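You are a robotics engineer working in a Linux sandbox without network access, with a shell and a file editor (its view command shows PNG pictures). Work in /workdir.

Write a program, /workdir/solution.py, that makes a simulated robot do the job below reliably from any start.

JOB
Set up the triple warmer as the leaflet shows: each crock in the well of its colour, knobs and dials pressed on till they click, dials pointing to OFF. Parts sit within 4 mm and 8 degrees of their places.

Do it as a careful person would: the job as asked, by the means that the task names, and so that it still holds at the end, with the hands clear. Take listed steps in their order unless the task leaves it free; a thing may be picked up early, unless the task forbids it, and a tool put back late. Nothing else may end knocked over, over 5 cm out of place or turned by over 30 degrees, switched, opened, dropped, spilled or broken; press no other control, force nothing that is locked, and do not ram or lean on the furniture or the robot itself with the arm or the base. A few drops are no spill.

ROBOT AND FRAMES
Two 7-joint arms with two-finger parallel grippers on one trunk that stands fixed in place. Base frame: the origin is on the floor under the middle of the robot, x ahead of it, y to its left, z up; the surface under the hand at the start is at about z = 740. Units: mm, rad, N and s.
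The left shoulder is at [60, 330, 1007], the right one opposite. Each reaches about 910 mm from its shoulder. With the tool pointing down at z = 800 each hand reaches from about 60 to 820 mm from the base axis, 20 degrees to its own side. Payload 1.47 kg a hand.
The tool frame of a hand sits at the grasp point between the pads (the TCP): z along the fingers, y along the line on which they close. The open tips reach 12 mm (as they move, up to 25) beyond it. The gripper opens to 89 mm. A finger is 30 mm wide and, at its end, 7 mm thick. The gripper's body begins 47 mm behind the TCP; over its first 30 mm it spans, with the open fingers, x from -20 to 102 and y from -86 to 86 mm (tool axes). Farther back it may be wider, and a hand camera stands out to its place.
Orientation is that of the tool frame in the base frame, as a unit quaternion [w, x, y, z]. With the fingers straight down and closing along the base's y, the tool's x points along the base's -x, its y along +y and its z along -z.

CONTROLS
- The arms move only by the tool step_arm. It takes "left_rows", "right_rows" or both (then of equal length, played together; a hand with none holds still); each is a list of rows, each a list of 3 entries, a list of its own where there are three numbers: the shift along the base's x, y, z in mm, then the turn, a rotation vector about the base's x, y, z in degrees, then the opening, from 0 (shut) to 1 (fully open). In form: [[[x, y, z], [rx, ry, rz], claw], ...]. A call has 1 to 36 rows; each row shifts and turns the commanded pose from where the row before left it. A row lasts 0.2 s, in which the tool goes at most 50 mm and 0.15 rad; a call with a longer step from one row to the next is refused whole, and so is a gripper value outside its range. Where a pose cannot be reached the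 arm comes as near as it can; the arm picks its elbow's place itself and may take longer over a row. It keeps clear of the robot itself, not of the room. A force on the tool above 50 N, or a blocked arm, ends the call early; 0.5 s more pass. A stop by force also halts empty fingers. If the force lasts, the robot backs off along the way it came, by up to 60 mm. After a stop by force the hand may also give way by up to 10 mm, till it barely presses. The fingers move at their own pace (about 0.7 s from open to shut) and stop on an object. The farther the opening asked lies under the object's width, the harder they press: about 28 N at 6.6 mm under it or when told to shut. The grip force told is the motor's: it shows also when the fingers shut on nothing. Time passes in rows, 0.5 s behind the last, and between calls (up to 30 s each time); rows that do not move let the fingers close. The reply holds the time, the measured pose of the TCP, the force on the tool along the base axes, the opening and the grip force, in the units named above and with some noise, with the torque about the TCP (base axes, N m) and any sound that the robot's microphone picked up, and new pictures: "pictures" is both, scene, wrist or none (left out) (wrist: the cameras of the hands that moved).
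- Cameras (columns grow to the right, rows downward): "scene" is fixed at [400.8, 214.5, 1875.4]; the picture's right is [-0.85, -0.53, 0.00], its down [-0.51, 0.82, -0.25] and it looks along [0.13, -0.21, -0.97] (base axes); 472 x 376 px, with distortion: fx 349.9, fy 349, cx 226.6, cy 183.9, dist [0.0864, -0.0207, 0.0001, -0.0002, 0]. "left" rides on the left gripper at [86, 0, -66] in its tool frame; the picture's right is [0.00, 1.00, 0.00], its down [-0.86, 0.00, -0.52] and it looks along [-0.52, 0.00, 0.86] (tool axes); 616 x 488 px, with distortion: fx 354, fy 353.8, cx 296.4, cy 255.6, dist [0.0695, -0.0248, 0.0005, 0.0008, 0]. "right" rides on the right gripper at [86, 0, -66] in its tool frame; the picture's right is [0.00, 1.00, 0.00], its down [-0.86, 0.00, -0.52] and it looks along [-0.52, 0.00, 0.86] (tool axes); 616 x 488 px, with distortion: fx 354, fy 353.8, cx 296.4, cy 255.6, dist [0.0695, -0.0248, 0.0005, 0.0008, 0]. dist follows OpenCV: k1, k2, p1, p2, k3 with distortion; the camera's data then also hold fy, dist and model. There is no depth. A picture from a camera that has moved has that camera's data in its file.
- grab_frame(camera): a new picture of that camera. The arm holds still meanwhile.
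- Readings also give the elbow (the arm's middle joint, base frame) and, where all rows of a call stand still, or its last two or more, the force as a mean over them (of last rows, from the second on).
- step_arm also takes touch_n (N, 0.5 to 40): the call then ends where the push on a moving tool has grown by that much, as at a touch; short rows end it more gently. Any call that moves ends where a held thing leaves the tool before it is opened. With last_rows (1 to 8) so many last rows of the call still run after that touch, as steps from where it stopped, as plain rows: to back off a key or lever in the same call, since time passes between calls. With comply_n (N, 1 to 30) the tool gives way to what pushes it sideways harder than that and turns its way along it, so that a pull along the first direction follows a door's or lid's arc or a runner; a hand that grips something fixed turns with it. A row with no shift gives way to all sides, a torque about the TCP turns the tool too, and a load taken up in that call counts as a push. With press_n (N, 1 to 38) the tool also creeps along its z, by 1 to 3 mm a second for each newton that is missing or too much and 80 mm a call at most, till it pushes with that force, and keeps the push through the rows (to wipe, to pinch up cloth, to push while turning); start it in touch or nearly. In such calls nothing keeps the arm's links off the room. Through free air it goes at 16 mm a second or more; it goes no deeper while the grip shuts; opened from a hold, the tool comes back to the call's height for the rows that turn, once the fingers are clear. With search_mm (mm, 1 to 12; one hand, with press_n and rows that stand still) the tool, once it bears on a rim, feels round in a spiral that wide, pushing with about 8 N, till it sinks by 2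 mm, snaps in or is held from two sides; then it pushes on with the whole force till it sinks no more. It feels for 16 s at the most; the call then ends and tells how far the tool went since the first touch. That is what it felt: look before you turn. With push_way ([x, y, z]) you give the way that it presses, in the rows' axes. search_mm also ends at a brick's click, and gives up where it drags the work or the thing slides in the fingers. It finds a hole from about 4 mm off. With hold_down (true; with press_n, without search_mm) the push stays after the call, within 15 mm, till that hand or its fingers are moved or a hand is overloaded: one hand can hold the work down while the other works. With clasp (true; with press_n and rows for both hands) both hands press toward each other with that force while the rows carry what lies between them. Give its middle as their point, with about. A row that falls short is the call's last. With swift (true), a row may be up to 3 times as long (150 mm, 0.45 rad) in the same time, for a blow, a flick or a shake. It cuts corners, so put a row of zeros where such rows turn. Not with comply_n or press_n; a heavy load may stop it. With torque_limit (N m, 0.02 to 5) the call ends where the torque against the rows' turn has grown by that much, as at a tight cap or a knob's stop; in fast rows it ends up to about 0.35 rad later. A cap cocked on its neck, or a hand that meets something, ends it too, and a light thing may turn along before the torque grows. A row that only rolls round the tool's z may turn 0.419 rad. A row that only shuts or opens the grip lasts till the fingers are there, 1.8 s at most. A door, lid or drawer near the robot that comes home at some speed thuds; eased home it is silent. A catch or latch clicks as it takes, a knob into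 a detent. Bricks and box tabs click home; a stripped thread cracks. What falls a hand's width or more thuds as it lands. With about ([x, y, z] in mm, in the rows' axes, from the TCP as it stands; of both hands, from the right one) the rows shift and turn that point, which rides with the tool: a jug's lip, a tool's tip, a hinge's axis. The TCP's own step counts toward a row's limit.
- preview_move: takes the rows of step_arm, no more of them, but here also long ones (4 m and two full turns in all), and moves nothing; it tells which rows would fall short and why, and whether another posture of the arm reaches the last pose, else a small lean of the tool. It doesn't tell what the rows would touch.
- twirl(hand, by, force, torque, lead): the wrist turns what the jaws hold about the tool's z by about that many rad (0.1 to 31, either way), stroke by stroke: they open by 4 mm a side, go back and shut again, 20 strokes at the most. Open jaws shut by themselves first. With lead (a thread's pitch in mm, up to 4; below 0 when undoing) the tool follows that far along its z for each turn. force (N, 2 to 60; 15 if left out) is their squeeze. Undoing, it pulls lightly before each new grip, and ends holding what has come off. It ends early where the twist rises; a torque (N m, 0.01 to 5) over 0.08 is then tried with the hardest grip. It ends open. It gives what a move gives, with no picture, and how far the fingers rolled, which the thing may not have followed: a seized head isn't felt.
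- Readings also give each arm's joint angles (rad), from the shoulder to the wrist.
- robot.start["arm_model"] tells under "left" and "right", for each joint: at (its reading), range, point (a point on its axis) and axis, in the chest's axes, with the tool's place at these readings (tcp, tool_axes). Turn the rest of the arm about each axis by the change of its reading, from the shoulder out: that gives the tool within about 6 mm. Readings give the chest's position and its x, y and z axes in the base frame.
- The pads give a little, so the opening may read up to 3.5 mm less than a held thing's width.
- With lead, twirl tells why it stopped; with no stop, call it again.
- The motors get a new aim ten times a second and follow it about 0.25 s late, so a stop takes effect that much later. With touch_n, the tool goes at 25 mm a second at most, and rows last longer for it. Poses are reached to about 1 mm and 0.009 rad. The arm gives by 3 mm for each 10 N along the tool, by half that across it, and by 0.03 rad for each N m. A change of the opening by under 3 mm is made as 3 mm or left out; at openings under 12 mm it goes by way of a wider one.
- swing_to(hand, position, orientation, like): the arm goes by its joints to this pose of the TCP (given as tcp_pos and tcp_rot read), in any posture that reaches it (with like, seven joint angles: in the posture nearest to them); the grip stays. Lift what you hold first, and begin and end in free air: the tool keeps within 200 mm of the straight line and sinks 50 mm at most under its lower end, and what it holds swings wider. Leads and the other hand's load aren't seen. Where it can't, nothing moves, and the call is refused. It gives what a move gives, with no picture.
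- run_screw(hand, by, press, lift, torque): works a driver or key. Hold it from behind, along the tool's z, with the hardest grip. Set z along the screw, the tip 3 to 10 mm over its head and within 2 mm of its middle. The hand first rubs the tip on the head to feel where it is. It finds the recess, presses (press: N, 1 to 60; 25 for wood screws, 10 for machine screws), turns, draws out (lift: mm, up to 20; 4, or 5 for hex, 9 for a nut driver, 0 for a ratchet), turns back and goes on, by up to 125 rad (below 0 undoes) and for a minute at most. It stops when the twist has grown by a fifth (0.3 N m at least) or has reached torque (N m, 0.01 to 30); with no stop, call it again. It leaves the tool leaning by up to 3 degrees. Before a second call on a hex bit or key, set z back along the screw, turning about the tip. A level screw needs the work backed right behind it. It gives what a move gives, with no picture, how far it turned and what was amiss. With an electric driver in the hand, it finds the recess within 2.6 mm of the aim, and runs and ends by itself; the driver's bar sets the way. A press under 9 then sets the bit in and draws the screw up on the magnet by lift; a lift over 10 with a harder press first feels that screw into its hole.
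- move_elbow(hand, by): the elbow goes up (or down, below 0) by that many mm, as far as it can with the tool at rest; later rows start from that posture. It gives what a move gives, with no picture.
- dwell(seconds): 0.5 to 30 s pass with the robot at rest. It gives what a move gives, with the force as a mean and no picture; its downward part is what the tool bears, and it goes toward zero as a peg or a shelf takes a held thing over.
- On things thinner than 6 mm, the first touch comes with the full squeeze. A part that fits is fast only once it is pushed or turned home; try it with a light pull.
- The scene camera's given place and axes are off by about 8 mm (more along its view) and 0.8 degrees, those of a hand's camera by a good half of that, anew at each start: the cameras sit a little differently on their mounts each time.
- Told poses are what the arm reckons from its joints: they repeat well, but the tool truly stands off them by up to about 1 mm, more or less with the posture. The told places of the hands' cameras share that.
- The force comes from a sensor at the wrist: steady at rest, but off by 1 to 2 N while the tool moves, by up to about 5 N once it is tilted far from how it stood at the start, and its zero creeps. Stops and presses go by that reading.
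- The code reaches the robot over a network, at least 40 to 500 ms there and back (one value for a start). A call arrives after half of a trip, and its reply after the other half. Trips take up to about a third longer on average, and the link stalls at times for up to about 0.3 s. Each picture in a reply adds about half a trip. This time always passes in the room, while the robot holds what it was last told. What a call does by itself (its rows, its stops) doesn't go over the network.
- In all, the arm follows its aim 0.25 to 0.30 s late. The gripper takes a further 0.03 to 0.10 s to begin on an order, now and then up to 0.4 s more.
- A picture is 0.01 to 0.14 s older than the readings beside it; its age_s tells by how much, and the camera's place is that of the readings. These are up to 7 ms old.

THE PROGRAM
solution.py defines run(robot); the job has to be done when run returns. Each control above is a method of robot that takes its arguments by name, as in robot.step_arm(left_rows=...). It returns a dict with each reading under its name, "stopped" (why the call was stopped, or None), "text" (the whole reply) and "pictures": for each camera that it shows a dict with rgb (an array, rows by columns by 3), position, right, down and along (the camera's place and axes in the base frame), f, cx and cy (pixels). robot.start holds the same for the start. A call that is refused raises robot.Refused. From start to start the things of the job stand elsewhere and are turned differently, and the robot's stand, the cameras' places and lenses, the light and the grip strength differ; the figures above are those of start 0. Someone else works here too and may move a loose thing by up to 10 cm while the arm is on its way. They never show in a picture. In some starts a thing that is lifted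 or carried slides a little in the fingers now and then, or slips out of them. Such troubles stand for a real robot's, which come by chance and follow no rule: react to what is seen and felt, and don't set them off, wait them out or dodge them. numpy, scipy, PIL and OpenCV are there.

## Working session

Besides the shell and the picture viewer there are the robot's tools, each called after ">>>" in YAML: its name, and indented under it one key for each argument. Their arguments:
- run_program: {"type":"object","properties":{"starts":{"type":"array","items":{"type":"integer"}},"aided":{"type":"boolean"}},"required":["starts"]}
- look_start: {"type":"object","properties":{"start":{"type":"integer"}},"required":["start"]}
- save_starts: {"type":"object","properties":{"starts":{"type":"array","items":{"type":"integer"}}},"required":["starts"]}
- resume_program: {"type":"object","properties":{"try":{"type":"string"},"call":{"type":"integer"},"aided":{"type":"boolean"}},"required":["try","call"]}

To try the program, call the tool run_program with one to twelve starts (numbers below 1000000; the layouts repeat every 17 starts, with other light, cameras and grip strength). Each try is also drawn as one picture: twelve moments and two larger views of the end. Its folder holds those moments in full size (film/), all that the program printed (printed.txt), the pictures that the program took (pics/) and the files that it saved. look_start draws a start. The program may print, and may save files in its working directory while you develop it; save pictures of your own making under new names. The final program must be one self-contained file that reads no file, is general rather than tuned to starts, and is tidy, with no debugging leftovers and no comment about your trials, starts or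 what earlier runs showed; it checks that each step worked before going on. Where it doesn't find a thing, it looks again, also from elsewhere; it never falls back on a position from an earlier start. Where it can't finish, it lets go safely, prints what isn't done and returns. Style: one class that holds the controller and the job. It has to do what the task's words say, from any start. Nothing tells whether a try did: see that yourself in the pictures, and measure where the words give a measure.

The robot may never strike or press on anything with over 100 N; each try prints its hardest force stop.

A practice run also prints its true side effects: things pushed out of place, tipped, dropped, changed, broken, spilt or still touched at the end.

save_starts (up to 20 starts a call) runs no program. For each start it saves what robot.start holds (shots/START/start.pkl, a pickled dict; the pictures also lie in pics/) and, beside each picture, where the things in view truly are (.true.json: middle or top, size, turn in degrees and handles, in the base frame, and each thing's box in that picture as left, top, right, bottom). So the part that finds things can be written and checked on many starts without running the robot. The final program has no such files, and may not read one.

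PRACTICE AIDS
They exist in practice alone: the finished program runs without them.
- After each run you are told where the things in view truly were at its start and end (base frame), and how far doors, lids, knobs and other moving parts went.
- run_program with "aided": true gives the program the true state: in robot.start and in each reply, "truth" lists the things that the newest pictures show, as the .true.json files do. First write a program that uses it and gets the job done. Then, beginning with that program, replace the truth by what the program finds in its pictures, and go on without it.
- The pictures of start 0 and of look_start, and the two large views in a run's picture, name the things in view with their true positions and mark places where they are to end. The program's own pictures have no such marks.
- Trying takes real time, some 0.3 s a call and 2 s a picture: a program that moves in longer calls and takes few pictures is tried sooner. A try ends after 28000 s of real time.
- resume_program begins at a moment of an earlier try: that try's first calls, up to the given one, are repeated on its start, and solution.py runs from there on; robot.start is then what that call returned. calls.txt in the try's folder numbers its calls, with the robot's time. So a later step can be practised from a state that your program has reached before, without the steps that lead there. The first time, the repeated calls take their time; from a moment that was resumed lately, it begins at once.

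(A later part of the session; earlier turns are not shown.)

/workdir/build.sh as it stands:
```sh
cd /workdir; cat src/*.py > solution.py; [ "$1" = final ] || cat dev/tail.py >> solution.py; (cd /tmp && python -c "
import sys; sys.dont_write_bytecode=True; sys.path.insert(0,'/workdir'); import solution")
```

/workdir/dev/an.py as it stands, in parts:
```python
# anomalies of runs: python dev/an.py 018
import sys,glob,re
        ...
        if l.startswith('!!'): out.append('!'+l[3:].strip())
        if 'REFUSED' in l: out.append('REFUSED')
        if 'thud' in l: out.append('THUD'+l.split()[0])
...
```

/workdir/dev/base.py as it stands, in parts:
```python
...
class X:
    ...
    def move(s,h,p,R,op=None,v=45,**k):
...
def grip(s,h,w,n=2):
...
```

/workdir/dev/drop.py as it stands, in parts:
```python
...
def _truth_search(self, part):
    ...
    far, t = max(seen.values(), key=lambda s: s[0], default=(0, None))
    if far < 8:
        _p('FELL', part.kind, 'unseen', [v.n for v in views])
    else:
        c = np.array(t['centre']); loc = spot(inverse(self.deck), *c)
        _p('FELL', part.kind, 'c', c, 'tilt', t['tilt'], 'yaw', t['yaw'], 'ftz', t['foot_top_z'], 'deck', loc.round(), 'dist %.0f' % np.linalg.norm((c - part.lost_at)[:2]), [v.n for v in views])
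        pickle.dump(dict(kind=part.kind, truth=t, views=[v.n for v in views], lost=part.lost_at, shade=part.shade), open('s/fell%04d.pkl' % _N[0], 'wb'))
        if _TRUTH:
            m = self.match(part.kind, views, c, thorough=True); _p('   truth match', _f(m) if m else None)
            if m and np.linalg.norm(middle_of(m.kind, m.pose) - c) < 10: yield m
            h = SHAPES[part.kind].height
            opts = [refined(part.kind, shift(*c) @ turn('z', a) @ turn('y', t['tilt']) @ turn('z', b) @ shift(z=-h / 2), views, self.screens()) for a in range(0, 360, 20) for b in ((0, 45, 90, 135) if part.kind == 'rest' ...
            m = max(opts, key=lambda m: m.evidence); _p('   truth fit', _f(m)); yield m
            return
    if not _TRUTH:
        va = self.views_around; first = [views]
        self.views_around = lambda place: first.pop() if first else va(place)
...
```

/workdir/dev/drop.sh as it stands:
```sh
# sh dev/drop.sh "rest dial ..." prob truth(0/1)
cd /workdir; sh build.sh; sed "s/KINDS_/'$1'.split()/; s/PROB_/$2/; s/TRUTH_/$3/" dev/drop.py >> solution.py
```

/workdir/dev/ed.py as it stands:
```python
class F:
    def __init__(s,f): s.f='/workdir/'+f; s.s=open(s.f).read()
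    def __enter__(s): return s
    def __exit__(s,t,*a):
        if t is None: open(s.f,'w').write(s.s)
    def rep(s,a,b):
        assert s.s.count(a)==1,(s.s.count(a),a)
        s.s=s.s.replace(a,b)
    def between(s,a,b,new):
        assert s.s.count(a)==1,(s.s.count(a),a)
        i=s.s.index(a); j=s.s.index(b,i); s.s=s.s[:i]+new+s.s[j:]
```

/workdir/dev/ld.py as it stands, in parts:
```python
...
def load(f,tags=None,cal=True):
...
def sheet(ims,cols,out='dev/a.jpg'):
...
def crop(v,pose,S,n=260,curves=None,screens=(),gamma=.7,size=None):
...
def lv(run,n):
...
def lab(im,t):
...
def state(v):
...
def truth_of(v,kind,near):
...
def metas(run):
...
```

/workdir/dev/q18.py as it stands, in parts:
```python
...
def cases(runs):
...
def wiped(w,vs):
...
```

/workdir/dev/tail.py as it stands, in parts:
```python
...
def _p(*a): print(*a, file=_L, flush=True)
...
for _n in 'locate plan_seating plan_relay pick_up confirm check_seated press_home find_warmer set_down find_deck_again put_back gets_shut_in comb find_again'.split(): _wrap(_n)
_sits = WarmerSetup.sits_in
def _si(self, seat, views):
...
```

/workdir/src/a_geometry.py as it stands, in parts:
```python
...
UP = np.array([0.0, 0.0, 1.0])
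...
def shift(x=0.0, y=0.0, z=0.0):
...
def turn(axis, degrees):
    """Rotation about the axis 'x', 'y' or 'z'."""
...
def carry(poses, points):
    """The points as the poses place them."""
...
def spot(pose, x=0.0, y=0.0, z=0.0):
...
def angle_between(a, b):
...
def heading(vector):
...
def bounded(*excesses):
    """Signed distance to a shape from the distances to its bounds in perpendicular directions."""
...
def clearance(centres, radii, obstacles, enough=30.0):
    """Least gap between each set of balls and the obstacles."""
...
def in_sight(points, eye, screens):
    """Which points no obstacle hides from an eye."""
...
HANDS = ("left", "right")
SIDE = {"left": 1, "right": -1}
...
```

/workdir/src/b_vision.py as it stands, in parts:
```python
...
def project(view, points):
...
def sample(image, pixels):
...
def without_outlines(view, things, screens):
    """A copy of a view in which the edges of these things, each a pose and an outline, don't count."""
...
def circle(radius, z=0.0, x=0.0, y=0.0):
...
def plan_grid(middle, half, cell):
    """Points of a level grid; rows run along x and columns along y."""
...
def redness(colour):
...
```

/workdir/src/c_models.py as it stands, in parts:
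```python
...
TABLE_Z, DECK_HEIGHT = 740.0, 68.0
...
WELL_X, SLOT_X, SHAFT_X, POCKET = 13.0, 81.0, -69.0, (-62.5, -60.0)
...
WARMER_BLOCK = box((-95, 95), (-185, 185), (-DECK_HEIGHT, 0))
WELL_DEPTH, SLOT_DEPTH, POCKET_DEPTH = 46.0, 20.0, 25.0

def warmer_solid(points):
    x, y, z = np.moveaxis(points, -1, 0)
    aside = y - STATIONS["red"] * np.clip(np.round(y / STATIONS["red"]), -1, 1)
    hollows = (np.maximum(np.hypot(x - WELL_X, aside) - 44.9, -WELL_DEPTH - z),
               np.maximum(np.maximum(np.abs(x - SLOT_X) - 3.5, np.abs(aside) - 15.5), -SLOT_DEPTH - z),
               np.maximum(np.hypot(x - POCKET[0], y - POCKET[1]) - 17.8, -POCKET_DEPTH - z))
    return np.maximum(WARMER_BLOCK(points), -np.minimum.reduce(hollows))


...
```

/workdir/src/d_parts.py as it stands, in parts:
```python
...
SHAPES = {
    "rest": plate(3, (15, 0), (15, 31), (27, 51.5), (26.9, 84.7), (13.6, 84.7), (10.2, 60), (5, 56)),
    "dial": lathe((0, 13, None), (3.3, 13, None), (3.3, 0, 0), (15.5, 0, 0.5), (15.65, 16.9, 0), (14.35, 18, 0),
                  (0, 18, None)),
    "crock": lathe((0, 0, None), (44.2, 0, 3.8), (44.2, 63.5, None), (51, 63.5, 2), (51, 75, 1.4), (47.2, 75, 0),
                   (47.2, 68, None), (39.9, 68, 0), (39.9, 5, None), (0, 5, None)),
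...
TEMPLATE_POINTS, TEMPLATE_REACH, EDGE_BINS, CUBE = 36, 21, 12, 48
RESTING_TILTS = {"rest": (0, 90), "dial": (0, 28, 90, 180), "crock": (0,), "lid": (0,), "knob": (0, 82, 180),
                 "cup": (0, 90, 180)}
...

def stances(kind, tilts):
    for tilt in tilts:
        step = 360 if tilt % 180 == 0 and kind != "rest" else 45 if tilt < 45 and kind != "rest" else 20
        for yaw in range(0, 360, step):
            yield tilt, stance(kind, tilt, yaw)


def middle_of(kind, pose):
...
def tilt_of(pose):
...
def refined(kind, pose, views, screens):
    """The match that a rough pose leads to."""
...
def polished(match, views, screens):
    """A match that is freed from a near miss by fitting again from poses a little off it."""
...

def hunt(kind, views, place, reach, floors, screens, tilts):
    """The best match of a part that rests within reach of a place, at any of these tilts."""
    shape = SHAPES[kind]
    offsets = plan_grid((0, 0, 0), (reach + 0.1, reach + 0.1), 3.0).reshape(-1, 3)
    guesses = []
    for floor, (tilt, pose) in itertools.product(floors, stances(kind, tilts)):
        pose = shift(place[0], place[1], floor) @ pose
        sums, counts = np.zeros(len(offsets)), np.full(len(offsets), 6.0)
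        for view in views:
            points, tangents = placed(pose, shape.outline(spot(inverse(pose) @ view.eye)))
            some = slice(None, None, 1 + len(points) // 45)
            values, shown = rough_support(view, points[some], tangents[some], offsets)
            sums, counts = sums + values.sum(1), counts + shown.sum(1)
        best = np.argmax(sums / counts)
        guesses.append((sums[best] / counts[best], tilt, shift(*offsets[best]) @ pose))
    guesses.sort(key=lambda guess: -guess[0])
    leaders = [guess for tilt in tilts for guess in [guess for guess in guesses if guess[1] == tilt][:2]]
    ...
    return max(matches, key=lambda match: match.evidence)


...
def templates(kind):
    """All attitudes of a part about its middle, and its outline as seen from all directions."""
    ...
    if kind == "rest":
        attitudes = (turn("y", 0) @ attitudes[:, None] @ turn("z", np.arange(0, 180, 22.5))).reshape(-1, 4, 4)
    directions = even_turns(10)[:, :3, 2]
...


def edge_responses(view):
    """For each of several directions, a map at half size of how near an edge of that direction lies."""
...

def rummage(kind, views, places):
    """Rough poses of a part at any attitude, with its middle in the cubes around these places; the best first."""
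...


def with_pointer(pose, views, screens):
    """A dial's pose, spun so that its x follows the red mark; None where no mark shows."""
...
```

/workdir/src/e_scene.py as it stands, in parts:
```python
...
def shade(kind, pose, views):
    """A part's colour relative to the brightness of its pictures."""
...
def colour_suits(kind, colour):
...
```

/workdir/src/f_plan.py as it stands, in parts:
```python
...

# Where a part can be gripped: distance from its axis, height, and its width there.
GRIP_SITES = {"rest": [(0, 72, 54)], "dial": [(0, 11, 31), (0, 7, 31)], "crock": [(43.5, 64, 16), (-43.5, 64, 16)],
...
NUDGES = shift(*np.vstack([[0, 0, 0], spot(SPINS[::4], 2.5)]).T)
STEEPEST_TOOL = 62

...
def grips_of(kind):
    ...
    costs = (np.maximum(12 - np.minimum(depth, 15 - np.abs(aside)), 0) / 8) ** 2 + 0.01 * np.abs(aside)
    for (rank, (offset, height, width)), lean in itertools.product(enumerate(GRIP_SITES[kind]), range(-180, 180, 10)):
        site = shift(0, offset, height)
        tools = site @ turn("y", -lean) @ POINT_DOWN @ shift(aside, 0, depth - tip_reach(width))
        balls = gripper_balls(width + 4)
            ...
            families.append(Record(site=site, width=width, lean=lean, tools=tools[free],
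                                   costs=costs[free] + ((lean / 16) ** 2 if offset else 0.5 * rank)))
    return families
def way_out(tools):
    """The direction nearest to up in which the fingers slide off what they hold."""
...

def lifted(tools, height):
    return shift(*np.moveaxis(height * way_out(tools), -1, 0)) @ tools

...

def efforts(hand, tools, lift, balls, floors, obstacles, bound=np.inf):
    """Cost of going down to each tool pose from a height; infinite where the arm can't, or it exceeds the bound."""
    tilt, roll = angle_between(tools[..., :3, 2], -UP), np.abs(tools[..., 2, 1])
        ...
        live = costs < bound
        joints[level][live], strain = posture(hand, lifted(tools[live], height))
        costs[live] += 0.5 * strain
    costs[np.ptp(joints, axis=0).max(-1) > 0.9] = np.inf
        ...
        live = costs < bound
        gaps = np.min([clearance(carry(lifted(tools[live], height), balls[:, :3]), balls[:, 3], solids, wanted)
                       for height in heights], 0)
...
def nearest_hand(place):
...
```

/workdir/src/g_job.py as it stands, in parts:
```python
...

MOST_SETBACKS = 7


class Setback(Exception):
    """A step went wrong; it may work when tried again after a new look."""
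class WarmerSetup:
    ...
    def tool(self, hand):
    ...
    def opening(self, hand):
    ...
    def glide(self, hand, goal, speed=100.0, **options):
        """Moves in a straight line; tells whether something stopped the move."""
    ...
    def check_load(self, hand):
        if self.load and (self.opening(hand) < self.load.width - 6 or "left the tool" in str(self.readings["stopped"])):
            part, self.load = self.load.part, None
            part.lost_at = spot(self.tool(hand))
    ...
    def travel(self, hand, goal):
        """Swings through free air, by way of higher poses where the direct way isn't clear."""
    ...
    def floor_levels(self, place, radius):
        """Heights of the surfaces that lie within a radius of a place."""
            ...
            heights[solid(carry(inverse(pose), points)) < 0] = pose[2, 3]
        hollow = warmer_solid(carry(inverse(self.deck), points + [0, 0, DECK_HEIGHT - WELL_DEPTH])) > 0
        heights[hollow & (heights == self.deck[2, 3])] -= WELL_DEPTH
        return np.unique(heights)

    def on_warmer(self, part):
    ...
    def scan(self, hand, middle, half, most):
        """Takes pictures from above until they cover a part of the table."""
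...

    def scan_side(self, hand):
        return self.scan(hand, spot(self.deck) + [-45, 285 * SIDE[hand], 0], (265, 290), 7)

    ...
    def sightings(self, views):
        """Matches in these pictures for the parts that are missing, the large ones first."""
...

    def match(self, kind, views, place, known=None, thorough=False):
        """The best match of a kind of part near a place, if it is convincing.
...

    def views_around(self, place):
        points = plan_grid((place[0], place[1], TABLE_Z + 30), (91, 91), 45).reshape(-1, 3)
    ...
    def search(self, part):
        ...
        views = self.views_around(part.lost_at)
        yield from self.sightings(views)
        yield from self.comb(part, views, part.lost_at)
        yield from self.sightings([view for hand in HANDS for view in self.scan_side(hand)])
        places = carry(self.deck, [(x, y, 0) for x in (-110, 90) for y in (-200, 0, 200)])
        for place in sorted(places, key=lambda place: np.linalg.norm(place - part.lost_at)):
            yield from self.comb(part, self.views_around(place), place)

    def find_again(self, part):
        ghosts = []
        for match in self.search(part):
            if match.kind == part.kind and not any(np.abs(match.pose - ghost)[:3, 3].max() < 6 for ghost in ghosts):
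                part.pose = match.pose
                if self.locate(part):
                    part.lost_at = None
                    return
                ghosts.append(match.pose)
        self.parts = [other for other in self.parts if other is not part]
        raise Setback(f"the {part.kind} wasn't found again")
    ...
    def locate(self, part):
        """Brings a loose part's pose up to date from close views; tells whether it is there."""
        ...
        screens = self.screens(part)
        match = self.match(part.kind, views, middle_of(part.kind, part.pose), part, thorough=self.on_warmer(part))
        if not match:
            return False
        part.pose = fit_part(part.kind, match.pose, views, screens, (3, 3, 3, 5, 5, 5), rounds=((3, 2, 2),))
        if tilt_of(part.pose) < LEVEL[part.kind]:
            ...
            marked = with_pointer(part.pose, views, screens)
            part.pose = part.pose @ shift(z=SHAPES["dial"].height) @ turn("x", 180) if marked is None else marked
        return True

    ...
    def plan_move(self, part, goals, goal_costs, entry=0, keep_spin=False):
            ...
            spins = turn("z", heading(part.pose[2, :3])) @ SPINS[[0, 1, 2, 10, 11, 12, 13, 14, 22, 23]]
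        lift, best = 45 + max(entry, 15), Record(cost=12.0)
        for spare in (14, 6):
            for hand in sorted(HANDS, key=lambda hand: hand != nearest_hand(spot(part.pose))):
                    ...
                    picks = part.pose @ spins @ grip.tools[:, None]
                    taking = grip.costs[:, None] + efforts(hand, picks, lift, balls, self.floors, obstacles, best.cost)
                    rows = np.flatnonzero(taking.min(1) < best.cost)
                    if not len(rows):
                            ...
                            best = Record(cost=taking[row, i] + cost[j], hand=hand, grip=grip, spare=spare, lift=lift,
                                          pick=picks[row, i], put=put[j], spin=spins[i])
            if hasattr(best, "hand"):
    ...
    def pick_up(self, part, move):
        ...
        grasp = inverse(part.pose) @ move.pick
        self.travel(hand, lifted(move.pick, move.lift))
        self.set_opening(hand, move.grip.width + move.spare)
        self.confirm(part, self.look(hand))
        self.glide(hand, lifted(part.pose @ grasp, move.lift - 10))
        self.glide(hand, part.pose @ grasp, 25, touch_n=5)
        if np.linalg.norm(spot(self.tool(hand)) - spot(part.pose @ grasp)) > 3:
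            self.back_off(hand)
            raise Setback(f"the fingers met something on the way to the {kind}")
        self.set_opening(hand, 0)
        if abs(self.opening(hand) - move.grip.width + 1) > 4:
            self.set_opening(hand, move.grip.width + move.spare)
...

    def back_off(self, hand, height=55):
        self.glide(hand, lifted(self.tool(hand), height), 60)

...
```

```bash
cd /workdir; cat > /tmp/e6.py <<'E'
exec(open('/workdir/dev/ed.py').read())
with F('src/c_models.py') as f:
    f.rep('''    return np.maximum(WARMER_BLOCK(points), -np.minimum.reduce(hollows))''','''    shafts = bounded(np.hypot(x - SHAFT_X, aside) - 2.8, np.abs(z) - SHAFT_HEIGHT)
    return np.minimum(np.maximum(WARMER_BLOCK(points), -np.minimum.reduce(hollows)), shafts)''')
    f.rep('WELL_DEPTH, SLOT_DEPTH, POCKET_DEPTH = 46.0, 20.0, 25.0','WELL_DEPTH, SLOT_DEPTH, POCKET_DEPTH, SHAFT_HEIGHT = 46.0, 20.0, 25.0, 12.0')
with F('src/d_parts.py') as f:
    f.rep('(turn("y", 0) @ attitudes[:, None] @','(attitudes[:, None] @')
    f.between('def rummage(','def with_pointer(','''def rummage(kind, views, places, screens):
    """Rough poses of a part at any attitude, with its middle in the cubes around these places; the best first."""
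    known, steps = templates(kind), np.arange(2 - CUBE / 2, CUBE / 2, 4)
    offsets = np.array(list(itertools.product(steps, steps, steps)))
    samples, sample_of = np.unique(np.floor(offsets / 12) * 12 + 6, axis=0, return_inverse=True)
    responses, guesses = [edge_responses(view) for view in views], []
    for place in places:
        poses = shift(*place) @ known.attitudes
        sums, counts = np.zeros((len(poses), len(offsets)), np.float32), np.ones(len(offsets))
        for view, windows in zip(views, responses):
            tops = place + samples + 0.7 * SHAPES[kind].radius * UP
            shown = in_sight(tops, spot(view.eye), screens) & (sample(view.free, project(view, tops)) > 0)
            shown = shown[sample_of.ravel()]
            if not shown.any():
                continue
            nearest = np.argmax((spot(view.eye) - place) @ poses[:, :3, :3] @ known.directions.T, 1)
            pixels = project(view, carry(poses, known.points[nearest]))
            ahead = project(view, carry(poses, known.points[nearest] + known.tangents[nearest]))
            bins = np.int32(np.round((heading(ahead - pixels) + 90) * EDGE_BINS / 180)) % EDGE_BINS
            cells = np.clip(np.int32(np.round(pixels / 2)) + TEMPLATE_REACH + 1, 0, np.array(windows.shape[2:0:-1]) - 1)
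            maps = windows[bins, cells[..., 1], cells[..., 0]].sum(1, dtype=np.int16)
            moves = np.int32(np.round((project(view, place + offsets) - project(view, place)) / 2))
            columns, rows = np.clip(moves + TEMPLATE_REACH, 0, 2 * TEMPLATE_REACH).T
            sums += maps[:, rows, columns] * shown
            counts += shown
        scores = sums / np.float32(counts)
        for best in np.argsort(-scores.max(1))[:4]:
            pose = shift(*offsets[scores[best].argmax()]) @ poses[best] @ shift(z=-SHAPES[kind].height / 2)
            guesses.append((scores[best].max(), pose))
    return [pose for _, pose in sorted(guesses, key=lambda guess: -guess[0])]


''')
    f.rep('def hunt(kind, views, place, reach, floors, screens, tilts):\n    """The best match of a part that rests within reach of a place, at any of these tilts."""\n    shape = SHAPES[kind]',
          'def hunt(kind, views, place, reach, floors, screens):\n    """The best match of a part that rests on one of these floors within reach of a place."""\n    shape, tilts = SHAPES[kind], RESTING_TILTS[kind]')
    f.rep('itertools.product(floors, stances(kind, tilts))','itertools.product(floors, stances(kind))')
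    f.rep('''def stances(kind, tilts):
    for tilt in tilts:''','''def stances(kind):
    for tilt in RESTING_TILTS[kind]:''')
with F('src/g_job.py') as f:
    f.between('''        hollow = warmer_solid(''','''        return np.unique(heights)''','')
    f.between('''    def match(self, kind''','''    def views_around(''','''    def is_credible(self, match, screens):
        """Whether the pictures bear a match out, and it doesn't reach into something else."""
        hull = carry(match.pose, SHAPES[match.kind].hull)
        return match.support > LEAST_SUPPORT and clearance(hull, np.zeros(len(hull)), screens + self.floors) > -6

    def match(self, kind, views, place, without=None):
        """The best match of a kind of part that rests on a level surface near a place, if it is credible."""
        views = [view for view in views if sample(view.free, project(view, place[None]))[0] > 0.5]
        views = sorted(views, key=lambda view: np.linalg.norm(spot(view.eye) - place))[:4]
        if not views:
            return None
        screens, reach = self.screens(without), 27 if kind == "cup" else 12
        match = hunt(kind, views, place, reach, self.floor_levels(place, reach + SHAPES[kind].radius), screens)
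        match.shade = shade(kind, match.pose, views)
        return match if self.is_credible(match, screens) and (without or colour_suits(kind, match.shade)) else None

    def comb(self, kind, views, middle):
        """Matches of a part at any attitude around a place, the best first; the edges of known things don't count."""
        known = [(self.deck, deck_outline)] + [(part.pose, SHAPES[part.kind].outline) for part in self.parts
                                               if part.lost_at is None]
        screens = self.screens()
        views = [without_outlines(view, known, screens) for view in views]
        places = np.vstack([plan_grid((middle[0], middle[1], TABLE_Z + CUBE * level), [2 * CUBE + 1] * 2, CUBE).reshape(-1, 3)
                            for level in (0.5, 1.5, 2.5)])
        gaps = clearance(places[:, None], np.zeros(1), screens + self.floors, 200.0)
        places = places[gaps < CUBE / 2 + np.hypot(SHAPES[kind].radius, SHAPES[kind].height / 2)]
        matches = [refined(kind, pose, views, screens) for pose in rummage(kind, views, places, screens)[:50]]
        matches = [polished(match, views, screens) for match in distinct(matches)[:5]]
        return [match for match in distinct(matches) if self.is_credible(match, screens)][:3]

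''')
    f.rep('yield from self.comb(part, views, part.lost_at)','yield from self.comb(part.kind, views, part.lost_at)')
    f.rep('self.comb(part, self.views_around(place), place)','self.comb(part.kind, self.views_around(place), place)')
    f.rep('''        yield from self.sightings(views)
        yield from self.comb(part.kind, views, part.lost_at)
''','''        yield from self.comb(part.kind, views, part.lost_at)
        yield from self.sightings(views)
''')
    f.rep('''        match = self.match(part.kind, views, middle_of(part.kind, part.pose), part, thorough=self.on_warmer(part))
        if not match:
            return False
''','''        matches = [refined(part.kind, part.pose, views, screens), self.match(part.kind, views, middle_of(part.kind, part.pose), part)]
        match = distinct(filter(None, matches))[0]
        if match.support < 0.5 or part.lost_at is not None:
            match = polished(match, views, screens)
        if not self.is_credible(match, screens):
            return False
''')
    f.rep('MOST_SETBACKS = 7\n','MOST_SETBACKS = 7\nLEAST_SUPPORT = 0.36\n')
with F('src/d_parts.py') as f:
    f.rep('''def hunt(''','''def distinct(matches):
    """The matches that lie apart from all better ones, the best first."""
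    kept = []
    for match in sorted(matches, key=lambda match: -match.evidence):
        if all(np.abs(match.pose - other.pose)[:3, 2:].max(0) @ [15, 1] > 5 for other in kept):
            kept.append(match)
    return kept


def hunt(''')
E
python /tmp/e6.py; sh build.sh; cat > dev/q21.py <<'E'
__name__='x'; exec(open('dev/q18.py').read())
for c,vs,w in cases(sys.argv[1].split(',')):
    k=c['kind']; t=np.array(c['truth']['centre'])
    if len(sys.argv)>2 and k not in sys.argv[2] and c['name'] not in sys.argv[2]: continue
    mid=c['lost'] if np.abs(t-c['lost'])[:2].max()<112 else t+[30,-20,0]
    t0=time.time(); ms=w.comb(k,vs,mid)
    print(c['name'],k,'t%d'%c['truth']['tilt'],' | '.join('d%.0f t%.0f s%.2f e%d'%(np.linalg.norm(middle_of(k,m.pose)-t),tilt_of(m.pose),m.support,m.evidence) for m in ms),'%.0fs'%(time.time()-t0),flush=True)
E
(python dev/q21.py 020_start1 > /tmp/o1 2>&1 &  python dev/q21.py 020_start8 > /tmp/o2 2>&1; wait); cat /tmp/o1 /tmp/o2
```

```text
t1:0092 rest t90 d1 t91 s0.70 e144 35s
t1:0129 cup t96 d1 t85 s0.66 e204 | d1 t96 s0.68 e170 16s
t1:0168 rest t90 d1 t91 s0.66 e146 30s
t1:0213 rest t90 d1 t89 s0.72 e156 29s
t1:0316 dial t0 d2 t2 s0.77 e268 8s
t1:0346 dial t0 d1 t4 s0.82 e253 8s
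t1:0379 dial t0 d1 t4 s0.79 e267 8s
t1:0524 crock t45 d1 t45 s0.73 e488 14s
t1:0598 crock t0 d1 t0 s0.73 e644 14s
t1:0807 crock t0 d1 t0 s0.84 e790 16s
t1:0860 lid t0 d1 t0 s0.77 e632 15s
t1:0892 lid t8 d1 t8 s0.75 e353 | d21 t169 s0.59 e119 | d26 t172 s0.47 e87 14s
t1:0934 knob t0 d1 t1 s0.75 e159 10s
t1:0965 knob t180 d1 t176 s0.76 e106 | d98 t47 s0.57 e46 | d99 t51 s0.76 e44 6s
t1:0997 knob t180 d1 t176 s0.76 e129 | d175 t158 s0.51 e68 | d128 t158 s0.46 e57 6s
t1:1052 knob t78  8s
t8:0087 rest t125 d3 t124 s0.60 e132 | d132 t105 s0.45 e59 33s
t8:0132 rest t76 d2 t76 s0.66 e195 26s
t8:0163 rest t90 d2 t89 s0.74 e189 | d118 t83 s0.37 e94 31s
t8:0206 rest t76 d2 t76 s0.62 e177 | d71 t87 s0.40 e57 24s
t8:0243 lid t12 d2 t12 s0.74 e578 11s
t8:0282 cup t0 d3 t2 s0.56 e193 9s
t8:0373 dial t0 d2 t1 s0.76 e253 9s
t8:0404 dial t0 d3 t0 s0.74 e239 10s
t8:0534 crock t84 d123 t1 s0.63 e209 14s
t8:0583 crock t84 d2 t83 s0.66 e369 | d121 t1 s0.67 e185 14s
t8:0615 crock t0 d2 t1 s0.69 e634 | d141 t1 s0.81 e263 14s
t8:0667 crock t40 d3 t40 s0.75 e457 15s
t8:0743 lid t22 d2 t22 s0.64 e363 13s
t8:0822 lid t10 d2 t10 s0.61 e358 | d24 t170 s0.65 e141 13s
t8:0903 knob t98 d3 t100 s0.73 e105 | d155 t55 s0.81 e76 | d155 t73 s0.69 e76 7s
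t8:0937 knob t0  9s
```

```bash
cd /workdir; cat > dev/q22.py <<'E'
__name__='x'; exec(open('dev/q18.py').read())
ims=[]
for c,vs,w in cases(sys.argv[1].split(',')):
    if c['name'] not in sys.argv[2]: continue
    k=c['kind']; t=np.array(c['truth']['centre']); vv=wiped(w,vs)
    g=rummage(k,vv,t[None]+[7,-5,9],w.screens()); ms=distinct([polished(refined(k,p,vv,w.screens()),vv,w.screens()) for p in g]); m=ms[0]
    print(c['name'],[(middle_of(k,m.pose)-t).round() for m in ms],[round(tilt_of(m.pose)) for m in ms],[round(m.support,2) for m in ms],[round(m.evidence) for m in ms],w.is_credible(m,w.screens()))
    ims+=[lab(crop(v,m.pose,SHAPES[k],240,screens=w.screens(),size=max(SHAPES[k].radius*1.7,45)),c['name']) for v in vv]
sheet(ims,5)
E
python dev/q22.py 020_start1,020_start8 "t1:0129 t8:0937 t1:0892" | sed 's/np.float64//g; s/array//g'; grep -n "cup" runs/020_start1/log.txt | cut -c1-170 | head -20
```

```text
t1:0129 [([ 0.,  0., -1.]), ([ 1., -0., -1.])] [85, 96] [(0.66), (0.68)] [204, 170] True
t1:0892 [([1., 0., 0.]), ([  7.,   0., -21.]), ([  1.,  -3., -16.])] [8, 165, 169] [(0.75), (0.47), (0.42)] [354, 100, 97] True
t8:0937 [([-1.,  2., -2.])] [4] [(0.5)] [49] True
17:103 #67 gets_shut_in cup<368.3 -131.8 749.6 t0.3 h-0> -> False  cpu0.3
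32:181 #108 locate cup<368.1 -132.2 749.3 t0.0 h0> -> True  cpu0.5
33:181 #108 plan_relay cup<368.1 -132.2 749.3 t0.0 h0> -> move(right c0.4 lean-10 w34 sp14 pick<369.8 -131.3 808.3 t170.0 h30> put<472.6 -547.1 799.0 t170.0 h0>)  cpu0.9
34:185 #111 confirm cup<368.5 -132.2 749.3 t0.1 h0> view43 ->   cpu0.0
35:192 #115 pick_up cup<368.5 -132.2 749.3 t0.1 h0> move(right c0.4 lean-10 w34 sp14 pick<369.8 -131.3 808.3 t170.0 h30> put<472.6 -547.1 799.0 t170.0 h0>) ->   cpu0.1
37:DROP #119 cup f 0.41 from [ 368.5 -132.2  749.3] at [ 439.2 -215.7  930.9] end [ 471.6 -286.8  915.8]
38:!! set_down dropped cup
39:FELL cup c [ 410. -210.  765.] tilt 96 yaw 52.0 ftz [741.0, 789.0] deck [ -95. -203.  -44.] dist 98 [44, 45, 46, 47, 48]
40:   truth match cup<380.6 -201.6 761.5 t85.3 h-22> s0.66
41:218 #135 locate cup<440.6 -218.3 767.4 t96.0 h-25> -> True  cpu0.7
42:218 #135 find_again cup<440.6 -218.3 767.4 t96.0 h-25> ->   cpu3.7
447:1804 #1164 locate cup<439.7 -216.8 766.6 t94.9 h-29> -> True  cpu0.8
448:1804 #1164 plan_seating cup<439.7 -216.8 766.6 t94.9 h-29> cup ->   cpu0.0
449:1804 #1164 plan_relay cup<439.7 -216.8 766.6 t94.9 h-29> -> move(left c1.8 lean-90 w34 sp14 pick<384.9 -203.8 780.1 t175.1 h-13> put<486.6 312.7 787.0 t180.0 h0>)  cp
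450:1815 #1168 confirm cup<440.0 -216.2 766.7 t94.9 h-30> view358 ->   cpu0.0
451:1822 #1172 pick_up cup<440.0 -216.2 766.7 t94.9 h-30> move(left c1.8 lean-90 w34 sp14 pick<384.9 -203.8 780.1 t175.1 h-13> put<486.6 312.7 787.0 t180.0 h0>) ->   cpu0
454:1843 #1186 locate cup<541.5 314.1 767.3 t89.7 h-104> -> True  cpu0.6
455:1843 #1186 plan_seating cup<541.5 314.1 767.3 t89.7 h-104> cup ->   cpu0.0
456:1843 #1186 plan_relay cup<541.5 314.1 767.3 t89.7 h-104> -> move(left c0.3 lean-100 w34 sp14 pick<496.3 314.2 783.1 t169.7 h-0> put<496.3 392.7 784.3 t170.0 h0>)  cpu
457:1849 #1189 confirm cup<541.4 314.2 767.4 t89.6 h-105> view363 ->   cpu0.0
```

View /workdir/dev/a.jpg

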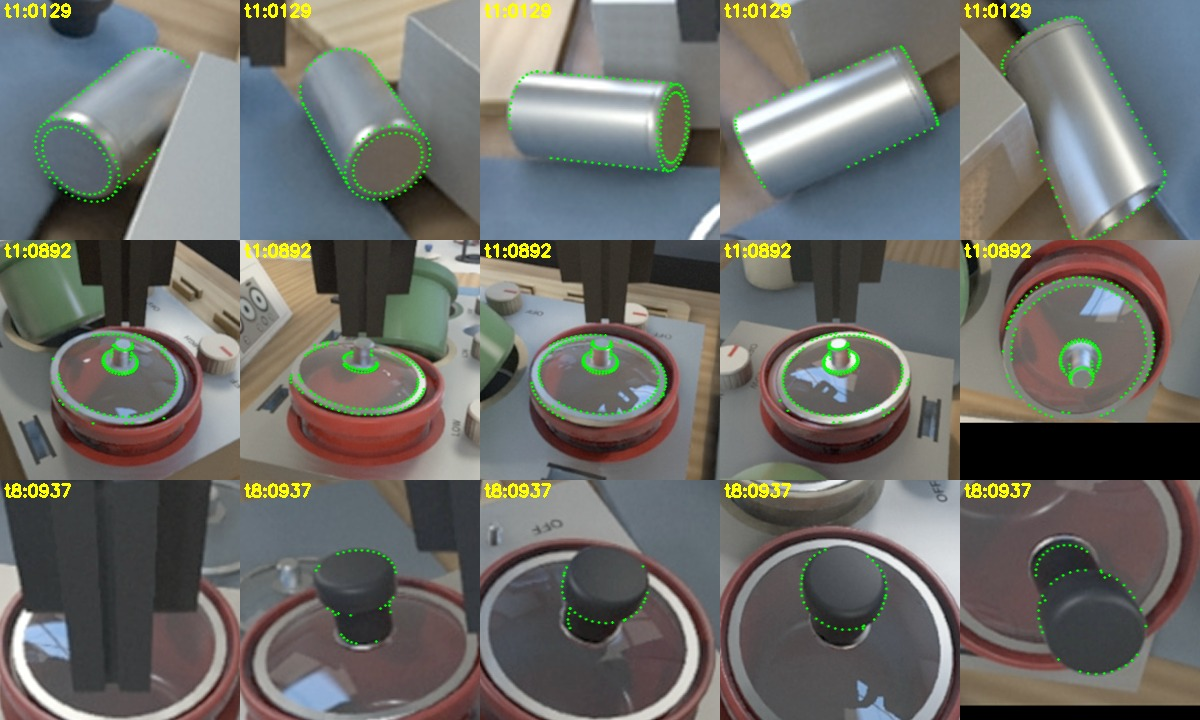

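```bash
cd /workdir; cat > dev/q23.py <<'E'
exec(open('dev/ld.py').read())
import re
def rough(v,pose,z,screens):
    pts=carry(pose,np.vstack([circle(r,z)[0] for r in (3,6,8.5,11)])); n=pose[:3,2]*(1 if z else -1)
    a=angle_between(n,spot(v.eye)-pts.mean(0)); px=project(v,pts)
    if a>70 or (sample(v.free,px)<.99).any() or not in_sight(pts,spot(v.eye),screens).all(): return None
    g=np.log(sample(v.rgb,px).mean(1)+20); return '%d:%.2f'%(a,np.percentile(g,95)-np.percentile(g,5))
for f in sorted(glob.glob('runs/01[4689]*/log.txt')+glob.glob('runs/020*/log.txt')):
  run=f.split('/')[1]; L=open(f).read(); ms=list(re.finditer(r'#(\d+) (?:measure|locate) cup<(\S+) (\S+) (\S+) t(\S+)',L))[:3]
  if not ms: continue
  M=list(metas(run+'/../'+run)) if 0 else [m for m in metas(run) if m[0]==run]
  for m in ms:
    c=int(m[1]); ns=[n for r,n,d in M if d['call']<=c]; vs=[lv(run,n) for n in ns[-(2 if float(m[5])<20 else 3):]]
    nx=[d for r,n,d in M if d['call']>c]
    if not nx: continue
    w=state(vs[-1]); q=[q for q in w.parts if q.kind=='cup'][0]; pose=[p for k,p,l in nx[0]['parts'] if k=='cup'][0]
    t=truth_of(vs[-1],'cup',spot(pose)) if vs[-1].d['truth'] else None
    print(run,c,'t%.0f'%tilt_of(pose),t and t['tilt'],'open',[x for x in (rough(v,pose,62,w.screens(q)) for v in vs) if x],'closed',[x for x in (rough(v,pose,0,w.screens(q)) for v in vs) if x])
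E
python dev/q23.py 2>&1 | cut -c1-150
```

```text
014_start2 662 t90 None open ['59:0.60'] closed ['62:0.06']
014_start2 683 t0 None open ['47:0.82', '46:0.61'] closed []
014_start5 794 t0 None open ['47:0.78', '48:0.38'] closed []
016_start7 795 t0 0 open ['48:0.55', '48:0.41'] closed []
016_start9 653 t0 0 open ['48:0.63', '48:0.63'] closed []
018_start10 613 t91 89 open [] closed ['59:0.49']
018_start10 633 t0 180 open ['46:0.18', '47:0.11'] closed []
018_start11 549 t0 0 open ['46:0.65', '46:0.64'] closed []
018_start6 557 t91 91 open ['68:0.41'] closed ['66:0.05']
018_start6 580 t91 91 open ['68:0.42'] closed ['67:0.07']
018_start6 601 t91 91 open ['68:0.47'] closed ['67:0.08']
018_start8 570 t0 0 open ['45:0.44', '46:0.65'] closed []
019_start19 967 t94 90 open ['69:0.06'] closed ['57:0.81']
019_start19 987 t0 180 open ['45:0.20', '45:0.03'] closed []
019_start21 587 t0 0 open ['45:0.55', '45:0.52'] closed []
019_start29 556 t0 0 open ['48:0.55', '47:0.71'] closed []
019_start30 1932 t0 0 open ['47:0.44', '47:0.50'] closed []
019_start31 668 t0 0 open ['45:0.68', '45:0.68'] closed []
019_start32 875 t77 77 open ['47:0.41'] closed []
019_start32 894 t0 0 open ['47:0.65', '46:0.51'] closed []
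020_start1 108 t0 0 open ['48:0.68', '48:0.52'] closed []
020_start1 135 t96 96 open [] closed ['49:0.09']
020_start1 1164 t95 None open [] closed ['51:0.10']
020_start8 260 t0 0 open ['46:0.63', '46:0.50'] closed []
020_start8 288 t0 0 open ['46:0.46', '47:0.39'] closed []
020_start8 1066 t0 0 open ['46:0.57', '46:0.47'] closed []
```

```bash
cd /workdir; cat > /tmp/e7.py <<'E'
exec(open('/workdir/dev/ed.py').read())
with F('src/d_parts.py') as f:
    f.rep('''def with_pointer(''','''def flipped(kind, pose):
    return pose @ shift(z=SHAPES[kind].height) @ turn("x", 180)


def mouth_contrasts(pose, views, screens):
    """For each view that shows a cup's upper end, how much more its shading varies than a closed end's can."""
    points = carry(pose, np.vstack([circle(radius, SHAPES["cup"].height)[0] for radius in (3, 6, 8.5, 11)]))
    for view in views:
        pixels, eye = project(view, points), spot(view.eye)
        shown = (sample(view.free, pixels) > 0.99) & in_sight(points, eye, screens)
        if shown.all() and angle_between(pose[:3, 2], eye - points.mean(0)) < 70:
            yield np.ptp(np.percentile(np.log(sample(view.rgb, pixels).mean(1) + 20), (5, 95))) - 0.29


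def with_mouth(pose, views, screens):
    """A cup's pose, turned over if need be so that its z points to the open end."""
    return max((pose, flipped("cup", pose)), key=lambda option: sum(mouth_contrasts(option, views, screens)))


def with_pointer(''')
with F('src/f_plan.py') as f:
    f.between('# Where a part can be gripped','SPINS =','''# Where a part can be gripped, the best site first: a frame whose y is the line of closing, and the width there.
GRIP_SITES = {
    "rest": [(shift(z=72), 54), (shift(z=15), 30), (shift(z=44) @ turn("z", 90), 6)],
    "dial": [(shift(z=11), 31), (shift(z=7), 31), (shift(z=9) @ turn("x", 90), 18)],
    "crock": [(shift(0, 43.5, 64), 16), (shift(0, -43.5, 64), 16)],
    "lid": [(shift(z=23.5), 12.8)],
    "knob": [(shift(z=22.5), 30), (shift(z=5.5), 20.8), (shift(z=13.5) @ turn("x", 90), 27)],
    "cup": [(shift(z=48), 34), (shift(z=31), 34), (shift(z=31) @ turn("x", 90), 62)]}
''')
    f.rep('STEEPEST_TOOL = 62','STEEPEST_TOOL = 81')
    f.rep('''    for (rank, (offset, height, width)), lean in itertools.product(enumerate(GRIP_SITES[kind]), range(-180, 180, 10)):
        site = shift(0, offset, height)
''','''    for (rank, (site, width)), lean in itertools.product(enumerate(GRIP_SITES[kind]), range(-180, 180, 10)):
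''')
    f.rep('((lean / 16) ** 2 if offset else 0.5 * rank)','((lean / 16) ** 2 if kind == "crock" else 0.5 * rank ** 2)')
    f.rep('''def lifted(tools, height):
    return shift(*np.moveaxis(height * way_out(tools), -1, 0)) @ tools''','''def lifted(tools, height, way=None):
    return shift(*np.moveaxis(height * (way_out(tools) if way is None else way), -1, 0)) @ tools''')
    f.rep('''def efforts(hand, tools, lift, balls, floors, obstacles, bound=np.inf):
    """Cost of going down to each tool pose from a height; infinite where the arm can't, or it exceeds the bound."""''','''def efforts(hand, tools, lift, balls, floors, obstacles, bound=np.inf, way=None):
    """Cost of coming to each tool pose from above, or along another way.

    It is infinite where the arm can't do it, and where it exceeds the bound.
    """''')
    f.rep('lifted(tools[live], height))\n','lifted(tools[live], height, way))\n')
    f.rep('carry(lifted(tools[live], height), balls','carry(lifted(tools[live], height, way), balls')
with F('src/g_job.py') as f:
    f.rep('''            part.pose = part.pose @ shift(z=SHAPES["dial"].height) @ turn("x", 180) if marked is None else marked
''','''            part.pose = flipped("dial", part.pose) if marked is None else marked
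        elif part.kind == "cup":
            part.pose = with_mouth(part.pose, views, screens)
''')
    f.rep('''        lift, best = 45 + max(entry, 15), Record(cost=12.0)
''','''        lift, best = 45 + max(entry, 15), Record(cost=14.0)
        way = part.pose[:3, 2] if part.kind == "crock" else None
''')
    f.rep('''                    taking = grip.costs[:, None] + efforts(hand, picks, lift, balls, self.floors, obstacles, best.cost)
''','''                    taking = efforts(hand, picks, lift, balls, self.floors, obstacles, best.cost, way)
                    if way is not None and tilt_of(part.pose) > 16:
                        taking = np.maximum(taking, efforts(hand, picks, lift, balls, self.floors, obstacles, best.cost))
                    taking += grip.costs[:, None]
''')
    f.rep('pick=picks[row, i], put=put[j], spin=spins[i])','pick=picks[row, i], put=put[j], spin=spins[i], way=way)')
    f.rep('''        self.travel(hand, lifted(move.pick, move.lift))
''','''        self.travel(hand, lifted(move.pick, move.lift, move.way))
''')
    f.rep('lifted(part.pose @ grasp, move.lift - 10))','lifted(part.pose @ grasp, move.lift - 10, move.way))')
    f.rep('''            self.back_off(hand)
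            raise Setback(f"the fingers met''','''            self.back_off(hand, move.way)
            raise Setback(f"the fingers met''')
    f.rep('''            self.back_off(hand)
            raise Setback(f"the fingers didn't''','''            self.back_off(hand, move.way)
            raise Setback(f"the fingers didn't''')
    f.rep('''    def back_off(self, hand, height=55):
        self.glide(hand, lifted(self.tool(hand), height), 60)''','''    def back_off(self, hand, way=None):
        self.glide(hand, lifted(self.tool(hand), 55, way), 60)''')
    f.rep('''        if self.load and (self.opening(hand) < self.load.width - 6 or "left the tool" in str(self.readings["stopped"])):
''','''        if self.load and (self.opening(hand) < max(self.load.width - 6, self.load.width / 2)
                          or "left the tool" in str(self.readings["stopped"])):
''')
    f.rep('''        if abs(self.opening(hand) - move.grip.width + 1) > 4:''','''        if abs(self.opening(hand) - move.grip.width + 1) > 4 or self.opening(hand) < 2:''')
    f.between('''    def is_credible(''','''    def match(''','''    def is_credible(self, match, without=None):
        """Whether the pictures bear a match out, and it is neither a known part nor reaches into something."""
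        hull, middle = carry(match.pose, SHAPES[match.kind].hull), middle_of(match.kind, match.pose)
        twins = [part for part in self.parts if part.kind == match.kind and part is not without and part.lost_at is None]
        return (match.support > LEAST_SUPPORT
                and clearance(hull, np.zeros(len(hull)), self.screens(without) + self.floors) > -6
                and all(np.linalg.norm(middle_of(part.kind, part.pose) - middle) > 12 for part in twins))

''')
    f.rep('self.is_credible(match, screens) and (without','self.is_credible(match, without) and (without')
    f.rep('if self.is_credible(match, screens)][:3]','if self.is_credible(match)][:3]')
    f.rep('if not self.is_credible(match, screens):','if not self.is_credible(match, part):')
    f.rep('def comb(self, kind, views, middle):','def comb(self, kind, views, middle, half=(97, 97)):')
    f.rep('[2 * CUBE + 1] * 2, CUBE)','half, CUBE)')
    f.rep('''        yield from self.sightings([view for hand in HANDS for view in self.scan_side(hand)])
''','''        for hand in sorted(HANDS, key=lambda hand: hand != nearest_hand(part.lost_at)):
            views = self.scan_side(hand)
            yield from self.sightings(views)
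            yield from self.comb(part.kind, views, *self.side_of_table(hand))
''')
    f.rep('''    def scan_side(self, hand):
        return self.scan(hand, spot(self.deck) + [-45, 285 * SIDE[hand], 0], (265, 290), 7)''','''    def side_of_table(self, hand):
        return spot(self.deck) + [-45, 285 * SIDE[hand], 0], (265, 290)

    def scan_side(self, hand):
        return self.scan(hand, *self.side_of_table(hand), 7)''')
    f.rep('''            if match.kind == part.kind and not any(np.abs(match.pose - ghost)[:3, 3].max() < 6 for ghost in ghosts):
                part.pose = match.pose
                if self.locate(part):
                    part.lost_at = None
                    return
                ghosts.append(match.pose)
''','''            if self.could_be(part, match) and all(np.linalg.norm(spot(match.pose) - ghost) > 6 for ghost in ghosts):
                part.pose = match.pose
                if self.locate(part):
                    part.lost_at = None
                    return
                ghosts.append(spot(match.pose))
''')
    f.rep('''    def find_again(self, part):''','''    def could_be(self, part, match):
        """Whether a match has a part's kind, and a crock's colour too."""
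        if match.kind == part.kind == "crock":
            crocks = [crock for crock in self.parts if crock.kind == "crock"]
            return part is min(crocks, key=lambda crock: abs(redness(crock.shade) - redness(match.shade)))
        return match.kind == part.kind

    def find_again(self, part):''')
    f.rep('''        match.shade = shade(kind, match.pose, views)
        return match if''','''        match.shade = shade(kind, match.pose, views)
        return match if''')
    f.rep('''        return [match for match in distinct(matches) if self.is_credible(match)][:3]''','''        return [Record(**vars(match), shade=shade(kind, match.pose, views))
                for match in distinct(matches) if self.is_credible(match)][:3]''')
with F('dev/tail.py') as f:
    f.rep('_sits = WarmerSetup.sits_in','''_loc = WarmerSetup.locate
def _locate(self, part):
    r = _loc(self, part); m = middle_of(part.kind, part.pose)
    ts = [t for t in self.readings.get('truth') or [] if t['name'].split()[-1] == part.kind]
    t = min(ts, key=lambda t: np.linalg.norm(m - t['centre']), default=None)
    if r and t and 4 < max(np.linalg.norm(m - t['centre']), abs(tilt_of(part.pose) - t['tilt']) / 2) and (np.linalg.norm(m - t['centre']) < 25 or len(ts) > 2):
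        _p('WRONG #%d' % _N[0], part.kind, m, 't%.0f' % tilt_of(part.pose), t['centre'], t['tilt'])
    return r
WarmerSetup.locate = _locate
_sits = WarmerSetup.sits_in''')
with F('dev/an.py') as f:
    f.rep("        if 'REFUSED' in l","        if l.startswith('WRONG'): out.append(l.strip())\n        if 'REFUSED' in l")
with F('dev/drop.py') as f:
    f.between("            m = self.match(part.kind, views, c, thorough=True)","            return\n","            yield from self.comb(part.kind, views, c, (25, 25))\n")
E
python /tmp/e7.py; sh build.sh; grep -n "no way\|warmer isn't" -B3 runs/020_start1/log.txt | cut -c1-190 | sed -n '1,14p;30,40p'; ls runs/020_start1/s | tr '\n' ' '
```

```text
298-1205 #770 locate crock<370.8 353.2 750.4 t0.0 h-0> -> True  cpu0.3
299-1205 #770 plan_seating crock<370.8 353.2 750.4 t0.0 h-0> cream crock ->   cpu1.3
300-1205 #770 plan_relay crock<370.8 353.2 750.4 t0.0 h-0> -> move(right c10.3 lean40 w16 sp14 pick<338.2 322.4 826.9 t140.0 h120> put<514.4 -536.6 816.5 t140.0 h-90>)  cpu0.6
301:!! pick_up the right arm found no way
302-1215 #776 locate crock<370.7 353.2 750.2 t0.0 h0> -> True  cpu0.5
303-1215 #776 plan_seating crock<370.7 353.2 750.2 t0.0 h0> cream crock ->   cpu1.4
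304-1215 #776 plan_relay crock<370.7 353.2 750.2 t0.0 h0> -> move(right c10.3 lean40 w16 sp14 pick<338.3 322.3 826.7 t140.0 h120> put<514.4 -536.6 816.5 t140.0 h-90>)  cpu0.6
305:!! pick_up the right arm found no way
306-1225 #782 locate crock<370.5 353.2 749.9 t0.0 h-2> -> True  cpu0.5
307-1225 #782 plan_seating crock<370.5 353.2 749.9 t0.0 h-2> cream crock ->   cpu1.5
308-1225 #782 plan_relay crock<370.5 353.2 749.9 t0.0 h-2> -> move(right c10.3 lean40 w16 sp14 pick<337.2 323.4 826.4 t140.0 h118> put<514.4 -536.6 816.5 t140.0 h-90>)  cpu0.6
309:!! pick_up the right arm found no way
--
478-1949 #1251 confirm cup<532.9 -403.2 749.1 t0.1 h-1> view377 ->   cpu0.0
518-2082 #1341 track_deck view404 ->  <500.1 -47.1 807.9 t0.0 h-2> -1.67 cpu0.0
519-2084 #1343 see_load view405 ->  held [  0.7  -0.6 -59.7] lean -0.0 roll -0.1 spin 90.0 cpu0.0
520:!! track_deck the warmer isn't where it was
0067.pkl 0082.pkl 0119.pkl 0141.pkl 0158.pkl 0180.pkl 0186.pkl 0203.pkl 0238.pkl 0258.pkl 0265.pkl 0271.pkl 0277.pkl 0283.pkl 0289.pkl 0305.pkl 0336.pkl 0366.pkl 0408.pkl 0416.pkl 0417.pkl 0456.pkl 0466.pkl 0467.pkl 0489.pkl 0498.pkl 0499.pkl 0513.pkl 0544.pkl 0557.pkl 0570.pkl 0587.pkl 0624.pkl 0642.pkl 0661.pkl 0681.pkl 0701.pkl 0723.pkl 0744.pkl 0765.pkl 0771.pkl 0777.pkl 0783.pkl 0797.pkl 0833.pkl 0834.pkl 0850.pkl 0880.pkl 0918.pkl 0919.pkl 0924.pkl 0955.pkl 0987.pkl 1026.pkl 1042.pkl 1081.pkl 1102.pkl 1123.pkl 1145.pkl 1155.pkl 1156.pkl 1179.pkl 1199.pkl 1219.pkl 1243.pkl 1263.pkl 1292.pkl 1321.pkl 1350.pkl 1357.pkl fell0092.pkl fell0129.pkl fell0168.pkl fell0213.pkl fell0316.pkl fell0346.pkl fell0379.pkl fell0524.pkl fell0598.pkl fell0807.pkl fell0860.pkl fell0892.pkl fell0934.pkl fell0965.pkl fell0997.pkl fell1052.pkl 
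```

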